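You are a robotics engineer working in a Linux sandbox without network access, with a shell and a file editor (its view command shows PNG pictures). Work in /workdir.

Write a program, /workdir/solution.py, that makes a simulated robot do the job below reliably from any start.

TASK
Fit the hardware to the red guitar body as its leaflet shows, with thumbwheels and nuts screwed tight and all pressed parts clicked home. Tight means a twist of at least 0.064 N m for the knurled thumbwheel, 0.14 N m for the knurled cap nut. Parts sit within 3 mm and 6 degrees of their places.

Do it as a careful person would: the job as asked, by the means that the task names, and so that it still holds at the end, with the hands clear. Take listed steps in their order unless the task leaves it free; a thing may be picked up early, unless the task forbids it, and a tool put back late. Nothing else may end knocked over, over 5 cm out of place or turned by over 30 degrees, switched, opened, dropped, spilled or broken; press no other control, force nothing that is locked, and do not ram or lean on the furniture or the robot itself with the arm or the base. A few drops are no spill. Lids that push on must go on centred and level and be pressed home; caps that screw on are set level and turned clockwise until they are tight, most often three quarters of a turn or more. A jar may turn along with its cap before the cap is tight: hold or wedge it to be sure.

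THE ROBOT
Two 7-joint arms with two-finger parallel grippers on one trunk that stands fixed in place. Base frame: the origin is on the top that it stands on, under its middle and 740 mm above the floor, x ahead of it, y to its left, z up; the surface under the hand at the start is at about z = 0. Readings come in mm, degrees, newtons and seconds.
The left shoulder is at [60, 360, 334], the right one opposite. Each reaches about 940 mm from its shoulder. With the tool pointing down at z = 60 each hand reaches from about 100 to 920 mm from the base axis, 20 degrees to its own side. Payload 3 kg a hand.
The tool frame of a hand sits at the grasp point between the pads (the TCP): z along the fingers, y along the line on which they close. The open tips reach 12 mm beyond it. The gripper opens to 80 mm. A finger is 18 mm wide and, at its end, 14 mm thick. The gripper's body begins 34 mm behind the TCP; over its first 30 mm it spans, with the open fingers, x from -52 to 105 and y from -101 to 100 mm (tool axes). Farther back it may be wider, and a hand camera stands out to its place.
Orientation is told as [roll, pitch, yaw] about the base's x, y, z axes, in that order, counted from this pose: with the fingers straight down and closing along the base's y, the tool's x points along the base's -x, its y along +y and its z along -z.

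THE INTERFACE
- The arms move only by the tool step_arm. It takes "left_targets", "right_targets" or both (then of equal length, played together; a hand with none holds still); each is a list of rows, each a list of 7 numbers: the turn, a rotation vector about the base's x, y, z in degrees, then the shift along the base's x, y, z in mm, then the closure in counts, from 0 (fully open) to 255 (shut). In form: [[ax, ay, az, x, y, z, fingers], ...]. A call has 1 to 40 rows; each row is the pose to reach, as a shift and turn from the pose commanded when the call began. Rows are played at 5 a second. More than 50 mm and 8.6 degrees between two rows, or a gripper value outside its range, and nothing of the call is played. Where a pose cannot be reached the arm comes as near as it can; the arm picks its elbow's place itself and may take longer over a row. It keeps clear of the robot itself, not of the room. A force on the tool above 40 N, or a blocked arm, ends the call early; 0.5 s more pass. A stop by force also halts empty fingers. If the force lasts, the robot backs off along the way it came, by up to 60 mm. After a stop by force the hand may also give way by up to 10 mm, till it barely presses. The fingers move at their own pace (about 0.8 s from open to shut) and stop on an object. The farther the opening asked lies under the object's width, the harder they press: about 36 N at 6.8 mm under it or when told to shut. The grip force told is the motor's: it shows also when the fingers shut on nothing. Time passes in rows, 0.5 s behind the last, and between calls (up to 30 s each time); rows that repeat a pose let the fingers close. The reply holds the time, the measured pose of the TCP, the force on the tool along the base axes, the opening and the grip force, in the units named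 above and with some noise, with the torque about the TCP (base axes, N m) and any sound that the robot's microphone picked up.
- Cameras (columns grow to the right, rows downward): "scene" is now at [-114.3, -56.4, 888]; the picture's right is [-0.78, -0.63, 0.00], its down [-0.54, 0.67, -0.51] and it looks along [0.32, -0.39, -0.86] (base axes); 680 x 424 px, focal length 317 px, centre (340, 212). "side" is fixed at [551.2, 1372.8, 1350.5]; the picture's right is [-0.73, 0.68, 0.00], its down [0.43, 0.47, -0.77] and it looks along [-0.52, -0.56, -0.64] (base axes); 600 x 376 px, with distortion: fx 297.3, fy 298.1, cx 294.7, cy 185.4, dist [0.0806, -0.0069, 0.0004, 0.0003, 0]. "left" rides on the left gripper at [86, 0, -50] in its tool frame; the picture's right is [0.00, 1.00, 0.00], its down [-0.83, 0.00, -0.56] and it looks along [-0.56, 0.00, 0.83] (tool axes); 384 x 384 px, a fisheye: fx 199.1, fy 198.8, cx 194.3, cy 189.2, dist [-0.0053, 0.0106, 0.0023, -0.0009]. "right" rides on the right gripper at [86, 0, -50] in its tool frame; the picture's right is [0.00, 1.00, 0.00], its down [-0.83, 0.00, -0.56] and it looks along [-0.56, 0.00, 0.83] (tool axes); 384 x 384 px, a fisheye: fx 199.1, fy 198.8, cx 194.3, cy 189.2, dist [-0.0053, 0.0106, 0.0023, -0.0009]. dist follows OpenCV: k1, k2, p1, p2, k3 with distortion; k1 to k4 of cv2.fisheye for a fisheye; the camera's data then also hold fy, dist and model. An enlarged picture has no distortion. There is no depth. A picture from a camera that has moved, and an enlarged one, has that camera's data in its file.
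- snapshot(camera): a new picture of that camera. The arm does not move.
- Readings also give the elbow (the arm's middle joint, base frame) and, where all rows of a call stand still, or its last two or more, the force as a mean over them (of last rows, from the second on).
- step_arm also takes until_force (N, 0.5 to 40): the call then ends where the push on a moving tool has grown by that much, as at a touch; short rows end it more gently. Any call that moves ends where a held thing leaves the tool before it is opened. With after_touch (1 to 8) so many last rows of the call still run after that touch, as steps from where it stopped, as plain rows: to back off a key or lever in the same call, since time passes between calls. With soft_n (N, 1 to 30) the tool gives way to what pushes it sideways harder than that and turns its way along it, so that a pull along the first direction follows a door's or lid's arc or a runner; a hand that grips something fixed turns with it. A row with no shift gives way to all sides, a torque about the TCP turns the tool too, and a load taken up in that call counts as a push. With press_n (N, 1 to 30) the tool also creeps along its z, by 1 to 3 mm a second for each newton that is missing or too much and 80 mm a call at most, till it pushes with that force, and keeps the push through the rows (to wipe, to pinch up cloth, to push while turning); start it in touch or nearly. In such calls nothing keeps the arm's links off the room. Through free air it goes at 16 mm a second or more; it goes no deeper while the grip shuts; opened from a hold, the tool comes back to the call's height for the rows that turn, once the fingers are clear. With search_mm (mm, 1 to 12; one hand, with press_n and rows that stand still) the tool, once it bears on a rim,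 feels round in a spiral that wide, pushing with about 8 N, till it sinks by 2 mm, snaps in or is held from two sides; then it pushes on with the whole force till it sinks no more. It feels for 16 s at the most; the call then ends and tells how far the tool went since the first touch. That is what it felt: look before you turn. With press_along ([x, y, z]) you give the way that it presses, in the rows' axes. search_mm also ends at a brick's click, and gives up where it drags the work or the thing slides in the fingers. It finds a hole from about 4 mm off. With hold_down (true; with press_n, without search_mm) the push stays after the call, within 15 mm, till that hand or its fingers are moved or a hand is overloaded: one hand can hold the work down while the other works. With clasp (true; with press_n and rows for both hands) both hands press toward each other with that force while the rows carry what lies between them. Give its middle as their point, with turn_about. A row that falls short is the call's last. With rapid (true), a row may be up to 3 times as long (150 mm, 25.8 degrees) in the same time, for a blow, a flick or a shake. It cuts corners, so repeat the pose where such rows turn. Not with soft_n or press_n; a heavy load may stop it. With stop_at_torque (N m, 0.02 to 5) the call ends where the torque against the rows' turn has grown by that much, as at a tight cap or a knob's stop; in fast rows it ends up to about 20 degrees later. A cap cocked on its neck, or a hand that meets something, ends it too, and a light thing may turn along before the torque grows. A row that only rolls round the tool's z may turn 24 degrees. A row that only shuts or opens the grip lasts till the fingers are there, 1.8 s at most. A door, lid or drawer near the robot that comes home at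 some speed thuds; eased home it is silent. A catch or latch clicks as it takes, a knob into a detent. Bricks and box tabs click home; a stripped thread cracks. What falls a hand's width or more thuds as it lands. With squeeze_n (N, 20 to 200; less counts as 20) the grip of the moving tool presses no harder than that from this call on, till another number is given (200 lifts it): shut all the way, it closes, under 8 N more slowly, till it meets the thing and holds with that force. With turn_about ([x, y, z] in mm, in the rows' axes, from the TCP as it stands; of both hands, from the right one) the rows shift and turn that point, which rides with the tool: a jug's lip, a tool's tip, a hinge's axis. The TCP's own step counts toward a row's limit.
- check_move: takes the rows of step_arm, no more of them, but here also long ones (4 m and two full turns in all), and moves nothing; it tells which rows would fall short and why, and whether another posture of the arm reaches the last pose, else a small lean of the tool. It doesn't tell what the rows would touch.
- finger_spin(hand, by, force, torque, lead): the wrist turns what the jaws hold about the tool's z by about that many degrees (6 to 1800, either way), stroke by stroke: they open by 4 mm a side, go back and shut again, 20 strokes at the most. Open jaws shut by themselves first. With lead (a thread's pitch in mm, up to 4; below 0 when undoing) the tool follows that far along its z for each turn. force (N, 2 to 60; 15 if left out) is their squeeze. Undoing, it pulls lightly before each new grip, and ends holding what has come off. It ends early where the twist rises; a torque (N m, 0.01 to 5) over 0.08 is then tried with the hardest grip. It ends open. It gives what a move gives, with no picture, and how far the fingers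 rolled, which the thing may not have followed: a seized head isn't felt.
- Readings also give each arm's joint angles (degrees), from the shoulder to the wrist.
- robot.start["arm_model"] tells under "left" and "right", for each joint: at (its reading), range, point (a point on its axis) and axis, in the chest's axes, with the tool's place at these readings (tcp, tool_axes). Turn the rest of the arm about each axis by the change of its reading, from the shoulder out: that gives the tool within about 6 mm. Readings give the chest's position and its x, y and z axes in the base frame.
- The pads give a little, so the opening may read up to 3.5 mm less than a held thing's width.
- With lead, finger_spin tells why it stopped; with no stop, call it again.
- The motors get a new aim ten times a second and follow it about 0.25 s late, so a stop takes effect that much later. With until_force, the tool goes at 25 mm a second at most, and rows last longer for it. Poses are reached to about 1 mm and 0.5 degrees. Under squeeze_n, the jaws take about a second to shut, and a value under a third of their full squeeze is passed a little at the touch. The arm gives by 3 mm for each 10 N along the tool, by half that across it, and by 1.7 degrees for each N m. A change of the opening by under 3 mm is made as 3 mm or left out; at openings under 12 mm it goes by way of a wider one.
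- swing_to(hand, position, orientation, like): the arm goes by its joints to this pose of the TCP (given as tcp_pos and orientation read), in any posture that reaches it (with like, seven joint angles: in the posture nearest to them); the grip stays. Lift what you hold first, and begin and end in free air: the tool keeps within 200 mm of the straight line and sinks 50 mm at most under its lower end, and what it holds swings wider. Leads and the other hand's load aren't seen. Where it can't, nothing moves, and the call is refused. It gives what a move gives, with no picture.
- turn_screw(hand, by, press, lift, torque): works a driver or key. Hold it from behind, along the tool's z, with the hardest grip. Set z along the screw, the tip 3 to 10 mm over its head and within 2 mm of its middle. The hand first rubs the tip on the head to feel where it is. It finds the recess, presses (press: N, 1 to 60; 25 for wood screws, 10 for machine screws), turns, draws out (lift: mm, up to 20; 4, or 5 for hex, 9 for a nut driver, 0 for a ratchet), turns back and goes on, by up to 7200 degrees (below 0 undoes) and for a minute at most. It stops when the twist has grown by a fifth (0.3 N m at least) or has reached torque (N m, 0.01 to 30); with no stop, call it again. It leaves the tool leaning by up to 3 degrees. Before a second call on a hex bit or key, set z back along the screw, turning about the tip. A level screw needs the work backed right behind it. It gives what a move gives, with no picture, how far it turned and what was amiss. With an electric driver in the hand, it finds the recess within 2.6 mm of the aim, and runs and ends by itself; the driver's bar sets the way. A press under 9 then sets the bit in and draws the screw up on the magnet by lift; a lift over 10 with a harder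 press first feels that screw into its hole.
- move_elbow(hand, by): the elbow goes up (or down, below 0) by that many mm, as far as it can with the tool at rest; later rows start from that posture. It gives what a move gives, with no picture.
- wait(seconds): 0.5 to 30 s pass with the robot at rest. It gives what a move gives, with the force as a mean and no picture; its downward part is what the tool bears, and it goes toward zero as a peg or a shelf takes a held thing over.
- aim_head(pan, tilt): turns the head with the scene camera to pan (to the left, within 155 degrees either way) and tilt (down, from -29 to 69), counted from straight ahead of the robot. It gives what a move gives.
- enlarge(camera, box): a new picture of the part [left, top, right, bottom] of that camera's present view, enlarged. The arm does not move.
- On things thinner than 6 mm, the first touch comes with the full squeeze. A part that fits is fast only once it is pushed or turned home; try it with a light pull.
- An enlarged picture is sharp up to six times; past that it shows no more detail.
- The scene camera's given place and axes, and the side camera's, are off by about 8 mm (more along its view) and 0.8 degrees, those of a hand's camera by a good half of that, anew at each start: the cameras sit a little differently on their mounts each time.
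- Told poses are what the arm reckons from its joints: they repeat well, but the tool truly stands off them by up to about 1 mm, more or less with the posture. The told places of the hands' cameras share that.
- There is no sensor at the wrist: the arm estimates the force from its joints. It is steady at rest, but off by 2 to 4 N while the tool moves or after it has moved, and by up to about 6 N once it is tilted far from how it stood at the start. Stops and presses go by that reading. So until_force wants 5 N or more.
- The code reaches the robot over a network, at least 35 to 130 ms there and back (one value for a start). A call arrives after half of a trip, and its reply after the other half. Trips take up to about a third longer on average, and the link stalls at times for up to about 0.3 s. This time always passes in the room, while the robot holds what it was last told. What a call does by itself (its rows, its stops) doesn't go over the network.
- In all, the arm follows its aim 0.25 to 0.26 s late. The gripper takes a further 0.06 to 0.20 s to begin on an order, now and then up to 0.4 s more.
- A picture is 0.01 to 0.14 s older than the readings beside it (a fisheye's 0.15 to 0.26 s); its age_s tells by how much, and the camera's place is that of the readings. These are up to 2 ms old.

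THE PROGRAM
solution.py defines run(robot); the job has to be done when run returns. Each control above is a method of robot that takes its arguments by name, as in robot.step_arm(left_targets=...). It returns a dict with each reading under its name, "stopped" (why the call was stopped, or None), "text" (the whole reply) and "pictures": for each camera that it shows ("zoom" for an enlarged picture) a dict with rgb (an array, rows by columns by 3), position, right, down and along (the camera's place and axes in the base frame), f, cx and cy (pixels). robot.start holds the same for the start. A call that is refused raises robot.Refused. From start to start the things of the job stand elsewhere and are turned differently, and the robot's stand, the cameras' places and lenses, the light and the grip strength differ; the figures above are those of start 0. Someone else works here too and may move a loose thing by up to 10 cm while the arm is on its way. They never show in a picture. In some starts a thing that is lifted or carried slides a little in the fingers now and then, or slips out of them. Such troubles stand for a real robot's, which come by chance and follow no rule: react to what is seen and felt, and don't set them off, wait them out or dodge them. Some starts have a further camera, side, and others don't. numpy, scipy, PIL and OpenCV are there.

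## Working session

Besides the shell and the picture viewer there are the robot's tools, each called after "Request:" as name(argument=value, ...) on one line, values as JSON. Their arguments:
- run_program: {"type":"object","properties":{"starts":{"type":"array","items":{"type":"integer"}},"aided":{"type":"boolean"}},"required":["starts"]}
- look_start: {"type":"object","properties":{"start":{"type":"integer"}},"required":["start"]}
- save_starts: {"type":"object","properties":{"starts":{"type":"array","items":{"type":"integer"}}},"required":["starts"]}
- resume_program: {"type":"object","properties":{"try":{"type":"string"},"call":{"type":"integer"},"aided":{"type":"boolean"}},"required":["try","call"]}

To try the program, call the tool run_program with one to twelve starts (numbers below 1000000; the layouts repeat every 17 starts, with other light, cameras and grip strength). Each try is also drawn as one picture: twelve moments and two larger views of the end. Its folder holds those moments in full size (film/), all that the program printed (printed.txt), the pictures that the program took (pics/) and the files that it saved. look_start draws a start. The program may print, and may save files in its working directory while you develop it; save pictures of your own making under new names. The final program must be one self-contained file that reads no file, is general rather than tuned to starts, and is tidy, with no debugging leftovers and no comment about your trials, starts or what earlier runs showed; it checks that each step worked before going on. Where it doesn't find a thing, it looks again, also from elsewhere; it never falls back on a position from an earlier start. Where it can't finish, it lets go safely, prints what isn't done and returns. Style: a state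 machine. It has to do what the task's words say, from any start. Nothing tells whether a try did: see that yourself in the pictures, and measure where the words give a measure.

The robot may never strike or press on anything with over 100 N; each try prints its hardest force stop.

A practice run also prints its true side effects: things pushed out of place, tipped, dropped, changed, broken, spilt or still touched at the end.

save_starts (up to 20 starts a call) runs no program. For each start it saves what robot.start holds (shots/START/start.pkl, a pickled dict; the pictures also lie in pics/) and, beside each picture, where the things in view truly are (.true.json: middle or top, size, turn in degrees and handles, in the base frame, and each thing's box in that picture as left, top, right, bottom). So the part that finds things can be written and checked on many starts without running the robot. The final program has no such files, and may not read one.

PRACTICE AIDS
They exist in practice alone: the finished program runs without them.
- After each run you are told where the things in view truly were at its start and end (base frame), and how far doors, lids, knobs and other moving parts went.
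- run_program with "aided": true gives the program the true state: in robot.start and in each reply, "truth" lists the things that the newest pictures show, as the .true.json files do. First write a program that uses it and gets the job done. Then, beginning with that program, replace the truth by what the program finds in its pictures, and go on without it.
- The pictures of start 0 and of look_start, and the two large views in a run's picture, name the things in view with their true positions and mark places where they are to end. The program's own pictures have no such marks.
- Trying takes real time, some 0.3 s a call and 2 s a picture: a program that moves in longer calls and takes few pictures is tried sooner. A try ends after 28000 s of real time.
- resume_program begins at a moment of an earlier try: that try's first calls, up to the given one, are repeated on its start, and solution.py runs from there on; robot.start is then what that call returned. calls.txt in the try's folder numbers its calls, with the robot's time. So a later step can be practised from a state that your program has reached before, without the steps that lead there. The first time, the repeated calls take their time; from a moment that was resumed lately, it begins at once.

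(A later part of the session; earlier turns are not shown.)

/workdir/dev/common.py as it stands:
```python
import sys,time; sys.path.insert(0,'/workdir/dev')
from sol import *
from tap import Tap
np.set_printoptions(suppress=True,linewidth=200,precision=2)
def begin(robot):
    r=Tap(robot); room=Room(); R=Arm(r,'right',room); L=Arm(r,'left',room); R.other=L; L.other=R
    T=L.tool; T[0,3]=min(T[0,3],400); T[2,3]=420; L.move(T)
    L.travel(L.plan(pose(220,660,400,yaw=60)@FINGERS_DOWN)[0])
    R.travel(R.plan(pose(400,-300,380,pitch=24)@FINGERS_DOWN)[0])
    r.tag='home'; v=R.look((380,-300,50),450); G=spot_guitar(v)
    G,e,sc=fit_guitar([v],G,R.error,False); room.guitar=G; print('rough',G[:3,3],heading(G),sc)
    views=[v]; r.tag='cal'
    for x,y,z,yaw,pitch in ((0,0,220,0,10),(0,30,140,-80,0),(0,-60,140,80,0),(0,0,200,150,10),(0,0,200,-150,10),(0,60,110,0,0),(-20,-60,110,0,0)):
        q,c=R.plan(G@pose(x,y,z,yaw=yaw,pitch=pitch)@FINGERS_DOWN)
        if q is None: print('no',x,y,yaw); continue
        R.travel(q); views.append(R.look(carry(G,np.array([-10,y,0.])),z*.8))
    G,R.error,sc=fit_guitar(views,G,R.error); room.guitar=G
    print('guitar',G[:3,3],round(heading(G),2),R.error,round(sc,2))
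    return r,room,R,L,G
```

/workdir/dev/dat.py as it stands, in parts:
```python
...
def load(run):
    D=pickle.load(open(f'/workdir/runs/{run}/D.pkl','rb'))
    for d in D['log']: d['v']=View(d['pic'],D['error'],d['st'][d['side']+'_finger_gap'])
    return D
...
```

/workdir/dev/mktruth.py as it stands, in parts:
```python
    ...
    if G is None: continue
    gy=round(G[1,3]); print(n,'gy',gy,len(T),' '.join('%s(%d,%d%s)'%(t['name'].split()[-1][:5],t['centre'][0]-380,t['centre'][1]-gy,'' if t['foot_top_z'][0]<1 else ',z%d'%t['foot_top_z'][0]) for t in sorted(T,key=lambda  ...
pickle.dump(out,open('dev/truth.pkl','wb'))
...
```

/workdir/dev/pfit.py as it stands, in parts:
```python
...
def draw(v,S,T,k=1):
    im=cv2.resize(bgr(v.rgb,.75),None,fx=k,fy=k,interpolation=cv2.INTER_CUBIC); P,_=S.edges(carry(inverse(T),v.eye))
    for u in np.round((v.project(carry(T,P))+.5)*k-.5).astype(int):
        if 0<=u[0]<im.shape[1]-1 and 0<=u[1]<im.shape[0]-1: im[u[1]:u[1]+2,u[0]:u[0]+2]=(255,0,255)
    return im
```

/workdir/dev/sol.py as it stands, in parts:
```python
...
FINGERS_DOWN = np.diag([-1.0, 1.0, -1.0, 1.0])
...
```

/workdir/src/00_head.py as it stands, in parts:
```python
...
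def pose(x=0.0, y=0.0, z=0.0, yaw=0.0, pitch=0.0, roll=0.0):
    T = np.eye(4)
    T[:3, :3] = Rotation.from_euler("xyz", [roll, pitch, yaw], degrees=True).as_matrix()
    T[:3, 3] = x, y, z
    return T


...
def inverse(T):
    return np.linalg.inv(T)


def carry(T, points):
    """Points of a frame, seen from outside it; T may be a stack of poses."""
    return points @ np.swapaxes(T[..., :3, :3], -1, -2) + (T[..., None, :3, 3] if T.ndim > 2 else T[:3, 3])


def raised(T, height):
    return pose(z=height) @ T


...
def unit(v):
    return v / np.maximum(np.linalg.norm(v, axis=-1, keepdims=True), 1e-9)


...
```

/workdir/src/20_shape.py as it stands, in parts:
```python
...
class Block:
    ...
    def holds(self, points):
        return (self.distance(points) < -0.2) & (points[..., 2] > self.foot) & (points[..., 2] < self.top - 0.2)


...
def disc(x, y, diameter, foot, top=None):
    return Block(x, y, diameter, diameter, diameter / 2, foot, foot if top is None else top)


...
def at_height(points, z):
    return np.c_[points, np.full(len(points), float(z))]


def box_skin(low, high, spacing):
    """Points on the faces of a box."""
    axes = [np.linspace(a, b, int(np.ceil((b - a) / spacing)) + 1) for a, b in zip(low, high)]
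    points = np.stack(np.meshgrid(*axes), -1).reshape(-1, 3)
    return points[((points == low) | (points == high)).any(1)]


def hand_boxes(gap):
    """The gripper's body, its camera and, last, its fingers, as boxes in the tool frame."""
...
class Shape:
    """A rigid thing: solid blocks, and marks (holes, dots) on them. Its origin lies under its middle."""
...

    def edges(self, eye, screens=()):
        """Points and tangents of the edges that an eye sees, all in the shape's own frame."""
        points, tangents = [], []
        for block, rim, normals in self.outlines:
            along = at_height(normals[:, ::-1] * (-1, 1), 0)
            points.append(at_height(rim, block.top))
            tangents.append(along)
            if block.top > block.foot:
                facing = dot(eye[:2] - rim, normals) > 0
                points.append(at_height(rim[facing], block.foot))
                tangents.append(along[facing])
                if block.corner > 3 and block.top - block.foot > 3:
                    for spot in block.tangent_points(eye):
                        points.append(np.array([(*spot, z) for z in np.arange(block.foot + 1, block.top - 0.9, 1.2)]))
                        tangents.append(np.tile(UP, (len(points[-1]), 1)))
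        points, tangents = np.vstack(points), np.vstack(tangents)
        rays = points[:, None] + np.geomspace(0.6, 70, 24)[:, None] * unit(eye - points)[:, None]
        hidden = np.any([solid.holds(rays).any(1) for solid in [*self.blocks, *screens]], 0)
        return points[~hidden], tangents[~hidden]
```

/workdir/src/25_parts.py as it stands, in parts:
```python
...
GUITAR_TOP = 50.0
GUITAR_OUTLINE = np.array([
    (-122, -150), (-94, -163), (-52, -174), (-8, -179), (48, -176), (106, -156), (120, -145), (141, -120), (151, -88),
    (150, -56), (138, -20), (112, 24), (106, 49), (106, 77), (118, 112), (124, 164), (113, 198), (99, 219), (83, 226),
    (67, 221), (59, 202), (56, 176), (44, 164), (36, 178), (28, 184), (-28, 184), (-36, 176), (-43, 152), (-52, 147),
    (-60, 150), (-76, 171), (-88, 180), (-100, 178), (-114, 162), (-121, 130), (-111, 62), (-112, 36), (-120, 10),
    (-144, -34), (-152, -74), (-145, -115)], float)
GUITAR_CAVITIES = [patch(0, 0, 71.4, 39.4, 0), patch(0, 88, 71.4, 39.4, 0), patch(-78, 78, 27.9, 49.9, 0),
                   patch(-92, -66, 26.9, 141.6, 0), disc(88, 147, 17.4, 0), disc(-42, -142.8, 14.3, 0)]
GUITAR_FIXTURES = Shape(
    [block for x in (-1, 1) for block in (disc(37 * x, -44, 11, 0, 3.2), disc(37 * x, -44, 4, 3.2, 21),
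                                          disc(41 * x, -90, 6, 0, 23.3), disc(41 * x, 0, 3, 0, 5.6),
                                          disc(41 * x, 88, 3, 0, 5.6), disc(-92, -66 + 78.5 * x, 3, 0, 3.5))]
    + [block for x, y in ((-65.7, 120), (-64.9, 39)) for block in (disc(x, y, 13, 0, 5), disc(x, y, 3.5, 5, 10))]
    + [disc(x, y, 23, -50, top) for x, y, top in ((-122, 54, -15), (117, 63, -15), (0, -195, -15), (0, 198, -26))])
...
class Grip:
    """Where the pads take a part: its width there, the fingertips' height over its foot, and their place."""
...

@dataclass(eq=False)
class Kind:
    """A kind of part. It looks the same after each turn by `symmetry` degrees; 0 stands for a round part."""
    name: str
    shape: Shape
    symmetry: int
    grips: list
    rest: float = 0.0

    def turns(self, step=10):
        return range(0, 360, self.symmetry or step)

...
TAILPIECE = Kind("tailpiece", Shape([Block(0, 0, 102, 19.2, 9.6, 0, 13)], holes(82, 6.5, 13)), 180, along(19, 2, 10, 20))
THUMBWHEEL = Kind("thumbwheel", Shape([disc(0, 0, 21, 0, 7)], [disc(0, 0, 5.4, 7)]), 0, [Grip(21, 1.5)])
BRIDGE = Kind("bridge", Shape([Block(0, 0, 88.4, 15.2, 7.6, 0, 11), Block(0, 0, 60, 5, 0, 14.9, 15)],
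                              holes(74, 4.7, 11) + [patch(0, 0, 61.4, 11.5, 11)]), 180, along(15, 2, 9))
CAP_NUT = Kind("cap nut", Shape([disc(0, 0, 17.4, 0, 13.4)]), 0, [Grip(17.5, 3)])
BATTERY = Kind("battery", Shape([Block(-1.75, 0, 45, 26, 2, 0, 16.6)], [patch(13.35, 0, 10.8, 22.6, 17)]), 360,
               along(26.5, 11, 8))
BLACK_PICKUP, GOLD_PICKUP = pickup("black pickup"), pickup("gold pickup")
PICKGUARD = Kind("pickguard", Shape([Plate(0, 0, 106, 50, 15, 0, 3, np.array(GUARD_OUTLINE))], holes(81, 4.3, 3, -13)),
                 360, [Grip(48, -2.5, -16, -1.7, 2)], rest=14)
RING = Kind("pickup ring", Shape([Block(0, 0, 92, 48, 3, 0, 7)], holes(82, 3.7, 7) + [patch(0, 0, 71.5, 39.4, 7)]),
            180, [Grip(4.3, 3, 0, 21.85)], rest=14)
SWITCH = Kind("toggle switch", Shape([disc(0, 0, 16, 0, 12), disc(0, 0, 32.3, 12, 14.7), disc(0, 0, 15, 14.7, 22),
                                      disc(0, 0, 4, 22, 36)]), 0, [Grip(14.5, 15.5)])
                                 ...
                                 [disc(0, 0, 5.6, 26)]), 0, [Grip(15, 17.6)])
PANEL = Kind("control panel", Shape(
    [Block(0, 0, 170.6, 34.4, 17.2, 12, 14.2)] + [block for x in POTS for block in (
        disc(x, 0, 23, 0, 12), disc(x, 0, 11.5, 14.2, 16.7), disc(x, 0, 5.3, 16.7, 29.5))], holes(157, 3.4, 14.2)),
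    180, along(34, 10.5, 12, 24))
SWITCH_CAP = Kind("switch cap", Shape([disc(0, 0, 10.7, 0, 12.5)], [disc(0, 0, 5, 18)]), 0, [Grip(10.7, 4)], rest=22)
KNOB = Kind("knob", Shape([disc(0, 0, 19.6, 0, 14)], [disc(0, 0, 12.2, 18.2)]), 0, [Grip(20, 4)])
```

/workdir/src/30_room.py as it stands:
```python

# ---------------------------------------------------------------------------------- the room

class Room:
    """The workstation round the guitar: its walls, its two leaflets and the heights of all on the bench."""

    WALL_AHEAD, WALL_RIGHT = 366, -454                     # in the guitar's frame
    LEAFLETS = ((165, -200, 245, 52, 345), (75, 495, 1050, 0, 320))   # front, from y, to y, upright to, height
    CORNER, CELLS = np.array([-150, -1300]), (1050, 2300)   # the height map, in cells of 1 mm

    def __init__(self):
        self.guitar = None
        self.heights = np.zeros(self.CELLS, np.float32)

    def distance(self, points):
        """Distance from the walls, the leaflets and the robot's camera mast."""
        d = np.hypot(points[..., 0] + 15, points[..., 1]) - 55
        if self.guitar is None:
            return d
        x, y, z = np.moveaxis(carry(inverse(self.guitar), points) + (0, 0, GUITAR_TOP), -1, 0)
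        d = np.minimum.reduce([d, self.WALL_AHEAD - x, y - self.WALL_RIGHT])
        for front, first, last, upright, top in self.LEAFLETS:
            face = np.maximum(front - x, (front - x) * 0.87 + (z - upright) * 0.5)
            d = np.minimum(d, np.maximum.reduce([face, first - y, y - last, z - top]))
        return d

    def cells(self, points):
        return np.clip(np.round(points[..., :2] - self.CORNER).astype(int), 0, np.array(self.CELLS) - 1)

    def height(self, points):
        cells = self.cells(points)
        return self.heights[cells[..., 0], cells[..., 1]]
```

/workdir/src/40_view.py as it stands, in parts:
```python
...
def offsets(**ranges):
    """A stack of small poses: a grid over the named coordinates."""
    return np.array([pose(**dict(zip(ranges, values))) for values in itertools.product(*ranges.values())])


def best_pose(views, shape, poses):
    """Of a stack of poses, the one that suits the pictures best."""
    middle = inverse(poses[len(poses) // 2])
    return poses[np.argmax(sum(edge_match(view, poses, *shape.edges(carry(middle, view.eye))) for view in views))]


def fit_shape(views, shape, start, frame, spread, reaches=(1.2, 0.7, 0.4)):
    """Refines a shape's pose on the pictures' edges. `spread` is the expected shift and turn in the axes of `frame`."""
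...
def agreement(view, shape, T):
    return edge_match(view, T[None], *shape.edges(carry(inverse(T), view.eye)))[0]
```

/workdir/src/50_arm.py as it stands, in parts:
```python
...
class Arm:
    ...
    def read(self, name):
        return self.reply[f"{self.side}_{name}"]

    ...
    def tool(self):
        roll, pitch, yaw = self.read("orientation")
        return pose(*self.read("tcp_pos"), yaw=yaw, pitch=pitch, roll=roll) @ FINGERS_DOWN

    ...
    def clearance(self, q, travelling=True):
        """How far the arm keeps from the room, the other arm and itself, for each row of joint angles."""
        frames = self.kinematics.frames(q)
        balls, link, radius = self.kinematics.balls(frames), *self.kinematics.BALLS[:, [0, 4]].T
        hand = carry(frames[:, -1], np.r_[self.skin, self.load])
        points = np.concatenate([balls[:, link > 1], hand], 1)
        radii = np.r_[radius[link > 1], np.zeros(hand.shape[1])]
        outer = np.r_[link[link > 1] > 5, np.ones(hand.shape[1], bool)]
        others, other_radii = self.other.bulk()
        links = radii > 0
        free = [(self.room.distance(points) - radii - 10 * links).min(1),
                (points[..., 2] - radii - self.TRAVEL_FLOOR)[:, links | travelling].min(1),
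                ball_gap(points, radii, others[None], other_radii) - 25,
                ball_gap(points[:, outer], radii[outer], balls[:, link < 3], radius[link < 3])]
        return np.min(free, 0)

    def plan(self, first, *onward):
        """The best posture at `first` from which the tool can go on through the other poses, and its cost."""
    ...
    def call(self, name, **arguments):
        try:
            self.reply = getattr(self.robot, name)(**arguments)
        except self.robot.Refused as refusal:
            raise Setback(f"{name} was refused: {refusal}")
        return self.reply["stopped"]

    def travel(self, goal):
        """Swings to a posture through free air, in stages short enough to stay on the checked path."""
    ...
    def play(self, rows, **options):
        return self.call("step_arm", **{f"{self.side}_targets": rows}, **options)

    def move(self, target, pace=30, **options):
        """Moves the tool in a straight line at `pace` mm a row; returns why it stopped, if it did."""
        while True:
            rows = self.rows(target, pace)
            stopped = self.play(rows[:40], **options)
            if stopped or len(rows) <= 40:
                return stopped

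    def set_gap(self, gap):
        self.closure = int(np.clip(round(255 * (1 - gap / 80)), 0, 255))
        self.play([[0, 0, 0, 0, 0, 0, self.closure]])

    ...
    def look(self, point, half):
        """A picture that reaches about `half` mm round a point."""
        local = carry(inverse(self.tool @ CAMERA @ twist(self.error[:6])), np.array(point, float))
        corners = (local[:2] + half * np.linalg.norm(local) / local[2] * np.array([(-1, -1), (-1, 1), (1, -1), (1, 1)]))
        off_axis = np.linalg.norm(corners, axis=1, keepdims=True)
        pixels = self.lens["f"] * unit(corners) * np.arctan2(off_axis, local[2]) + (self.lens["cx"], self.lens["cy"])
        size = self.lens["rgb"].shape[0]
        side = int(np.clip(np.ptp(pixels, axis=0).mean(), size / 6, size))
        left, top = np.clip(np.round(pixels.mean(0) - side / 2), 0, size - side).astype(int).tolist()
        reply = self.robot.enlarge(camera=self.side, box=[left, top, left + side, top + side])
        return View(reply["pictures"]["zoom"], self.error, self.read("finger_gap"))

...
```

View /workdir/pics/a.png

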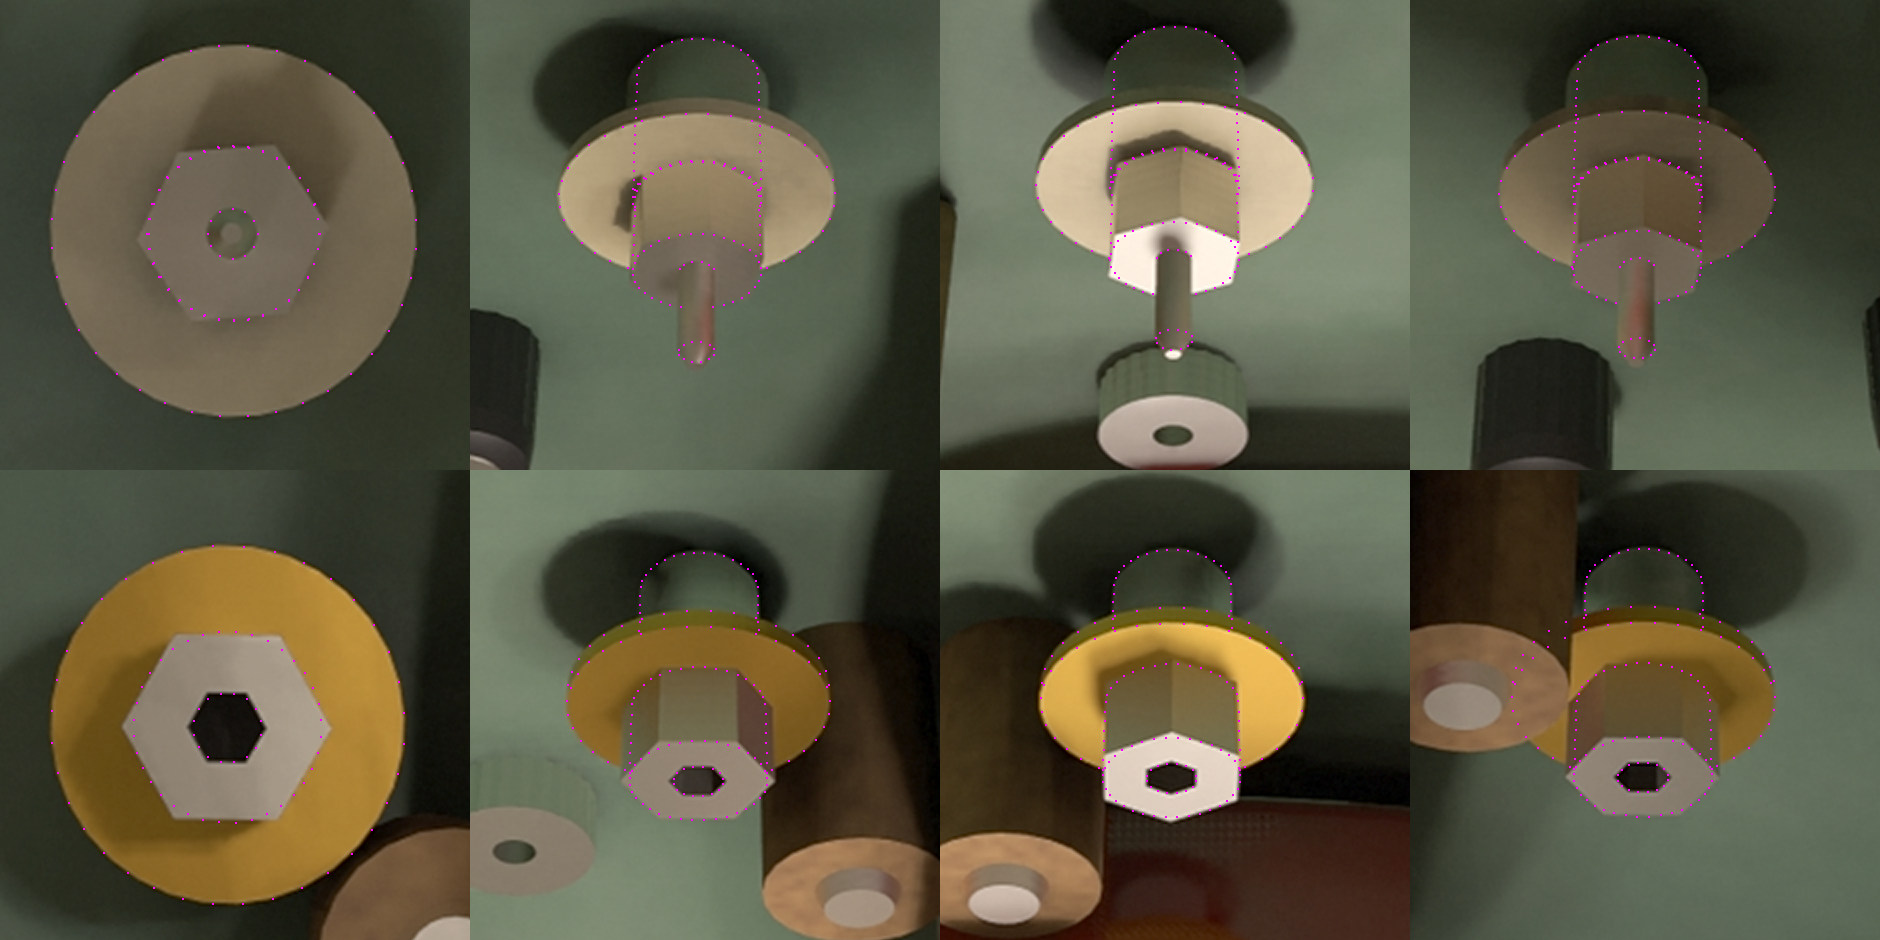

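```bash
cd /workdir && python3 - <<'E'
s=open('src/25_parts.py').read()
a=s.index('SWITCH = Kind'); b=s.index('PANEL = Kind')
s=s[:a]+'''SWITCH = Kind("toggle switch", Shape([disc(0, 0, 16, 0, 14), disc(0, 0, 32, 14, 16), disc(0, 0, 15, 16, 25),
                                      disc(0, 0, 4, 25, 36)]), 0, [Grip(15.5, 17)])
JACK = Kind("output jack", Shape([disc(0, 0, 13, 0, 14), disc(0, 0, 30, 14, 16), disc(0, 0, 15.7, 16, 25.2)],
                                 [disc(0, 0, 5.6, 25.2)]), 0, [Grip(16, 17)])
'''+s[b:]
s+='''

@dataclass(eq=False)
class Part:
    """A part that has been seen, with its pose in the base frame."""
    kind: Kind
    pose: np.ndarray
    fitted: bool = False
'''
open('src/25_parts.py','w').write(s)

s=open('src/20_shape.py').read()
s=s.replace('''    def edges(self, eye, screens=()):''','''    def hides(self, points, eye):
        rays = points[:, None] + np.geomspace(0.6, 90, 30)[:, None] * unit(eye - points)[:, None]
        return np.any([block.holds(rays).any(1) for block in self.blocks] or [np.zeros(len(points))], 0)

    def edges(self, eye):''')
a=s.index("        rays = points[:, None] + np.geomspace(0.6, 70")
s=s[:a]+'''        hidden = self.hides(points, eye)
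        return points[~hidden], tangents[~hidden]


@dataclass
class Assembly:
    """Shapes that stand on a common floor, and screens that may hide them, each with its pose."""
    members: list
    screens: list

    def edges(self, eye):
        found = [(T, *shape.edges(carry(inverse(T), eye))) for shape, T in self.members]
        points = np.vstack([carry(T, points) for T, points, _ in found])
        tangents = np.vstack([tangents @ T[:3, :3].T for T, _, tangents in found])
        shown = points[:, 2] > -0.1
        for shape, T in self.members + self.screens:
            shown[shown] = ~shape.hides(carry(inverse(T), points[shown]), carry(inverse(T), eye))
        return points[shown], tangents[shown]
'''
open('src/20_shape.py','w').write(s)

open('src/30_room.py','w').write('''

# ---------------------------------------------------------------------------------- the room

class Room:
    """The workstation round the guitar: its walls, its two leaflets and all that lies on the bench."""

    WALL_AHEAD, WALL_RIGHT = 366, -454                     # in the guitar's frame
    LEAFLETS = ((167, -197, 243, 54, 345), (79, 499, 1050, 0, 320))   # front, from y, to y, upright to, height

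    def __init__(self):
        self.guitar = None
        self.parts = []

    def distance(self, points):
        """Distance from the walls, the leaflets and the robot's camera mast."""
        d = np.hypot(points[..., 0] + 15, points[..., 1]) - 65
        if self.guitar is None:
            return d
        x, y, z = np.moveaxis(carry(inverse(self.guitar), points) + (0, 0, GUITAR_TOP), -1, 0)
        d = np.minimum.reduce([d, self.WALL_AHEAD - x, y - self.WALL_RIGHT])
        for front, first, last, upright, top in self.LEAFLETS:
            face = np.maximum(front - x, (front - x) * 0.87 + (z - upright) * 0.5)
            d = np.minimum(d, np.maximum.reduce([face, first - y, y - last, z - top]))
        return d

    def solids(self, without=None):
        """The corner points of every known solid on the bench."""
        yield carry(self.guitar, at_height(GUITAR_OUTLINE, 0))
        for shape, T in [(GUITAR_FIXTURES, self.guitar)] + [(p.kind.shape, p.pose) for p in self.parts if p is not without]:
            for block, rim, _ in shape.outlines[:len(shape.blocks)]:
                yield carry(T, at_height(rim, block.top))


class Relief:
    """The heights round a place on the bench, and how far a hand keeps from them."""

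    CELL, HALF = 0.5, 140

    def __init__(self, room, centre, without=None):
        self.room, self.corner = room, centre[:2] - self.HALF
        size = int(2 * self.HALF / self.CELL)
        heights = np.zeros((size, size), np.float32)
        for solid in sorted(room.solids(without), key=lambda solid: solid[:, 2].max()):
            cv2.fillPoly(heights, [np.round((solid[:, 1::-1] - self.corner[::-1]) / self.CELL).astype(np.int32)],
                         np.ceil(2 * solid[:, 2].max() - 0.1) / 2)
        self.levels = []
        for level in np.unique(heights[heights > 0]):
            solid = (heights >= level).astype(np.uint8)
            outside, inside = (cv2.distanceTransform(mask, cv2.DIST_L2, 5) for mask in (1 - solid, solid))
            self.levels.append((level, ((outside - inside) * self.CELL).ravel()))
        self.size = size

    def distance(self, points):
        """Room to the side; room above counts threefold, since heights are known better."""
        cells = np.clip(np.round((points[..., :2] - self.corner) / self.CELL).astype(int), 0, self.size - 1)
        cells, d = cells[..., 0] * self.size + cells[..., 1], self.room.distance(points)
        for level, sideways in self.levels:
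            d = np.minimum(d, np.maximum(sideways[cells], 3 * (points[..., 2] - level)))
        return d

    def clearance(self, tools, gap):
        """How far a hand with this opening keeps from everything, for each of a stack of tool poses."""
        boxes = hand_boxes(gap)
        skin = np.vstack([box_skin(low, high, 5) for low, high in boxes[-6:]]
                         + [box_skin(np.maximum(low, (-200, -200, high[2] - 25)), high, 13) for low, high in boxes[:-6]])
        return np.concatenate([self.distance(carry(tools[k:k + 200], skin)).min(1) for k in range(0, len(tools), 200)])
''')
s=open('src/50_arm.py').read()
s=s.replace('''        free = [(self.room.distance(points) - radii - 10 * links).min(1),
                (points[..., 2] - radii - self.TRAVEL_FLOOR)[:, links | travelling].min(1),''','''        free = [(self.room.distance(points) - radii - 10 * links)[:, links | travelling].min(1),
                (points[..., 2] - radii - self.TRAVEL_FLOOR)[:, links | travelling].min(1),''')
open('src/50_arm.py','w').write(s)
E
python3 dev/build.py
cat > dev/exp.py <<'E'
# first mechanics experiments
from common import *
import os,re,pickle
from pfit import draw
N=int(re.search(r'start(\d+)',os.getcwd()).group(1))
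KN={'gold pickup':(GOLD_PICKUP,90),'black pickup':(BLACK_PICKUP,90),'preamp battery':(BATTERY,0),'guitar bridge':(BRIDGE,90),'gold tailpiece':(TAILPIECE,90),'white pickguard':(PICKGUARD,180),'four-pot control panel':(PANEL,0),'toggle switch':(SWITCH,0),'orange switch cap':(SWITCH_CAP,0),'gold output jack':(JACK,0),'knurled thumbwheel':(THUMBWHEEL,0),'knurled cap nut':(CAP_NUT,0),'black control knob':(KNOB,0),'cream pickup ring':(RING,90)}
def true_parts(n):
    return [Part(KN[t['name']][0],pose(*t['centre'][:2],t['foot_top_z'][0],yaw=(t['yaw']+KN[t['name']][1]) if KN[t['name']][0].symmetry else 0)) for t in pickle.load(open('/workdir/dev/truth.pkl','rb'))[n%17]['things'] if t['name'] in KN]
cnt=[0]
def shot(v,S,T,name):
    cnt[0]+=1; cv2.imwrite('o%03d_%s.png'%(cnt[0],name.replace(' ','')),draw(v,S,T))
def vec(T): return np.r_[T[:3,3],Rotation.from_matrix(T[:3,:3]).as_rotvec(degrees=True)]
def tell(R,what,extra=''):
    r=R.reply; txt=[l for l in r['text'].split('\n') if not re.match(r'(left|right)_|chest|clock|head pan',l)]
    print('  ',what,'tcp',R.tool[:3,3],'F',np.array(R.read('ft_force')),'gap',R.read('finger_gap'),'grip',R.read('grip_force'),extra,'|',' / '.join(txt)[:330])
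def choose(R,tools,gap,relief,pen,hover):
    cl=relief.clearance(tools,gap); c=pen+10*np.maximum(0,7-cl)**2; best=(np.inf,)
    for k in np.argsort(c)[:40]:
        if c[k]>best[0] or cl[k]<.5: break
        H=raised(tools[k],hover-tools[k][2,3]); q,cost=R.plan(H,raised(tools[k],30),tools[k])
        if cost+c[k]<best[0]: best=(cost+c[k],k,q,cl[k])
    print('   choose',best); return best[1],best[2]
def pick_up(R,room,part,dx=0):
    k=part.kind; print('PICK',k.name,part.pose[:3,3])
    G=[pose(yaw=t)@pose(g.x,g.y,g.tips+12,yaw=g.yaw+f)@FINGERS_DOWN for g in k.grips for t in k.turns() for f in ((0,180) if k.symmetry==360 or g.y else (0,))]
    gap=max(14,k.grips[0].width+8); G=np.array(G)
    i,q=choose(R,part.pose@G,gap,Relief(room,part.pose[:3,3],part),np.abs(G[:,0,3])*3*(k.symmetry>0),140)
    R.travel(q); views=[]
    for h in (None,28):
        if h: R.set_gap(gap); R.move(raised(part.pose@G[i],h))
        v=R.look(carry(part.pose,np.array([0,0,k.height/2])),k.radius+10); views.append(v); r=np.arange(-4,4.1,.8); T=part.pose
        if not h: T=best_pose([v],k.shape,T@offsets(x=r,y=r,yaw=np.arange(-3,3.1,1) if k.symmetry else [0]))
        T=fit_shape(views,k.shape,T,T,(2,2,.7 if h else 0,0,0,3 if k.symmetry else 0)); print('   seen',vec(inverse(part.pose)@T),round(agreement(v,k.shape,T),2)); part.pose=T
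    shot(v,k.shape,T,k.name+'_pre')
    T=T.copy(); T[2,3]=round(k.rest)
    R.move(T@G[i]@pose(x=dx),pace=10,until_force=8); tell(R,'down',vec(inverse(T@G[i])@R.tool))
    held=inverse(R.tool)@part.pose; held[1,3]=inverse(G[i])[1,3]
    R.set_gap(0); tell(R,'shut')
    R.move(raised(R.tool,140-R.tool[2,3])); tell(R,'up')
    return inspect(R,k,held)
def inspect(R,k,held):
    v=R.look(carry(R.tool@held,np.array([0,0,k.height/2])),k.radius+6); T=v.tool@held
    T=fit_shape([v],k.shape,T,v.tool,(1,.4,.5,.5,2,1 if k.symmetry else 0),(2,1.2,.7,.4)); new=inverse(v.tool)@T
    print('   in hand',vec(new@inverse(held)),new[:3,3],round(agreement(v,k.shape,T),2)); shot(v,k.shape,T,k.name+'_held')
    return new
def sight(R,room,seat,k=None,held=None):
    G=room.guitar; v=R.look(carry(G@seat,np.zeros(3)),75)
    A=Assembly([(Shape(GUITAR_FIXTURES.blocks[:-4],GUITAR_CAVITIES),np.eye(4))]+[(p.kind.shape,inverse(G)@p.pose) for p in room.parts if p.fitted],[(k.shape,inverse(G)@v.tool@held)] if k else [])
    T=fit_shape([v],A,G,G@seat,(1,1,.7,.1,.1,.2)); print('   guitar',vec(inverse(G@seat)@T@seat),round(agreement(v,A,T),2)); shot(v,A,T,'guitar')
    return T
def bring(R,room,part,held,seat,entry,yaws=None):
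    """hover with the foot 4 mm above the entry height; returns the tool pose when seated"""
    k=part.kind; G=room.guitar; S=np.array([seat@pose(yaw=t) for t in (yaws or k.turns(15))])
    i,q=choose(R,raised(G@S@inverse(held),max(0,1-(seat@inverse(held))[2,3]+12)),k.grips[0].width+4,Relief(room,(G@seat)[:3,3],part),np.zeros(len(S)),150)
    R.travel(q); seat=S[i]; R.move(raised(G@seat@inverse(held),entry-seat[2,3]+14))
    held=inspect(R,k,held); L=sight(R,room,seat,k,held)
    W=L@seat@inverse(held); R.move(raised(W,entry-seat[2,3]+3),pace=10)
    return W,held,seat
def rel(R,W): return 'rel %s'%(R.tool[:3,3]-W[:3,3])
def still(R,n=5,**o): return R.play([[0,0,0,0,0,0,R.closure]]*n,**o)
def seen_on(R,room,part,seat):
    k=part.kind; R.move(raised(R.tool,35)); R.set_gap(70); L=sight(R,room,seat); T=L@seat
    v=R.look(carry(T,np.array([0,0,k.height/2])),k.radius+10); A=Assembly([(k.shape,seat)],[])
    T=best_pose([v],k.shape,T@offsets(z=np.arange(-8,8.1,.5))); T=fit_shape([v],k.shape,T,T,(.3,.3,3,1,1,1 if k.symmetry else 0)); shot(v,k.shape,T,k.name+'_on')
    print('   ON',vec(inverse(L@seat)@T),round(agreement(v,k.shape,T),2)); part.pose=room.guitar@seat; part.fitted=True
    R.move(raised(R.tool,150-R.tool[2,3]))
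E
cat > solution.py <<'E'
import sys; sys.path.insert(0,'/workdir/dev')
from exp import *
def run(robot):
    r,room,R,L,G=begin(robot); room.parts=true_parts(N)
    def get(k): return min([p for p in room.parts if p.kind is k and not p.fitted],key=lambda p:abs(np.hypot(p.pose[0,3]-60,p.pose[1,3]+360)-450))
    def fit(k,seat,entry,mode,dx=0,yaws=None,spots=((0,0),)):
        p=get(k); held=pick_up(R,room,p,dx); W,held,seat=bring(R,room,p,held,seat,entry,yaws)
        low=max(-3,50.7+12-W[2,3])
        R.move(raised(W,low),pace=1.5,until_force=6); tell(R,'in',rel(R,W))
        if R.tool[2,3]-W[2,3]>entry-seat[2,3]-2.5:
            still(R,press_n=12,search_mm=4); tell(R,'search',rel(R,W))
        if mode=='press':
            for f in (10,20,30): still(R,8,press_n=f); tell(R,'press%d'%f,rel(R,W))
            R.move(raised(R.tool,6),pace=1,until_force=6); tell(R,'pull',rel(R,W))
            R.move(raised(W,low),pace=1.5,until_force=6); tell(R,'in',rel(R,W))
        if mode=='screw':
            for j in range(3):
                R.call('finger_spin',hand='right',by=1080,lead=1.0,torque=.09 if k is THUMBWHEEL else .18,force=30); tell(R,'spin',rel(R,W)); print(R.read('orientation'),R.read('wrist_torque'))
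                R.closure=int(255*(1-R.read('finger_gap')/80))
        else: R.set_gap(max(12.5,k.grips[0].width+4)); tell(R,'open')
        if mode=='push':
            R.move(raised(R.tool,20)); R.set_gap(0)
            for x,y in spots:
                P=W.copy(); P[:3,3]=carry(W@held,np.array([x,y,(14.2 if k is PANEL else k.height)+12])); R.move(raised(P,max(10,R.tool[2,3]-P[2,3]))); R.move(raised(P,7))
                R.move(raised(P,-4),pace=1.5,until_force=6); tell(R,'touch',rel(R,P))
                for f in (15,30): still(R,8,press_n=f); tell(R,'push%d'%f,rel(R,P))
                R.move(raised(R.tool,28))
        seen_on(R,room,p,seat)
    if N==7:
        fit(TAILPIECE,pose(0,-90),23.3,'press'); fit(CAP_NUT,pose(41,-90,13),23.3,'screw',1.5); fit(CAP_NUT,pose(-41,-90,13),23.3,'screw')
    if N==15:
        fit(THUMBWHEEL,pose(37,-44,3.2),21,'screw',1.5); fit(THUMBWHEEL,pose(-37,-44,3.2),21,'screw'); fit(BRIDGE,pose(0,-44,10.2),21,'press')
    if N==24:
        fit(BATTERY,pose(-78,78,-14,yaw=-90),0,'push'); fit(PICKGUARD,pose(-78.3,79.4,5,yaw=90.55),10,'push',spots=((0,-13),))
    if N==0:
        fit(BLACK_PICKUP,pose(0,0,-12),0,'push'); fit(GOLD_PICKUP,pose(0,88,-12),0,'push'); fit(RING,pose(0,0,0),8.6,'push',spots=((0,33),(0,-33)))
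    if N==14:
        fit(SWITCH,pose(88,147,-14),0,'press'); fit(JACK,pose(-42,-142.8,-14),0,'press'); fit(SWITCH_CAP,pose(88,147,11),23,'press')
    if N==32:
        fit(PANEL,pose(-92,-66,-12,yaw=90),0,'push'); fit(KNOB,pose(-92,-47,4.7),17.5,'press'); fit(KNOB,pose(-92,-85,4.7),17.5,'press',1.5)
E
python3 -c "
import sys; sys.path.insert(0,'dev')
import ast; ast.parse(open('dev/exp.py').read()); import sol"
```

```text
(no output)
```

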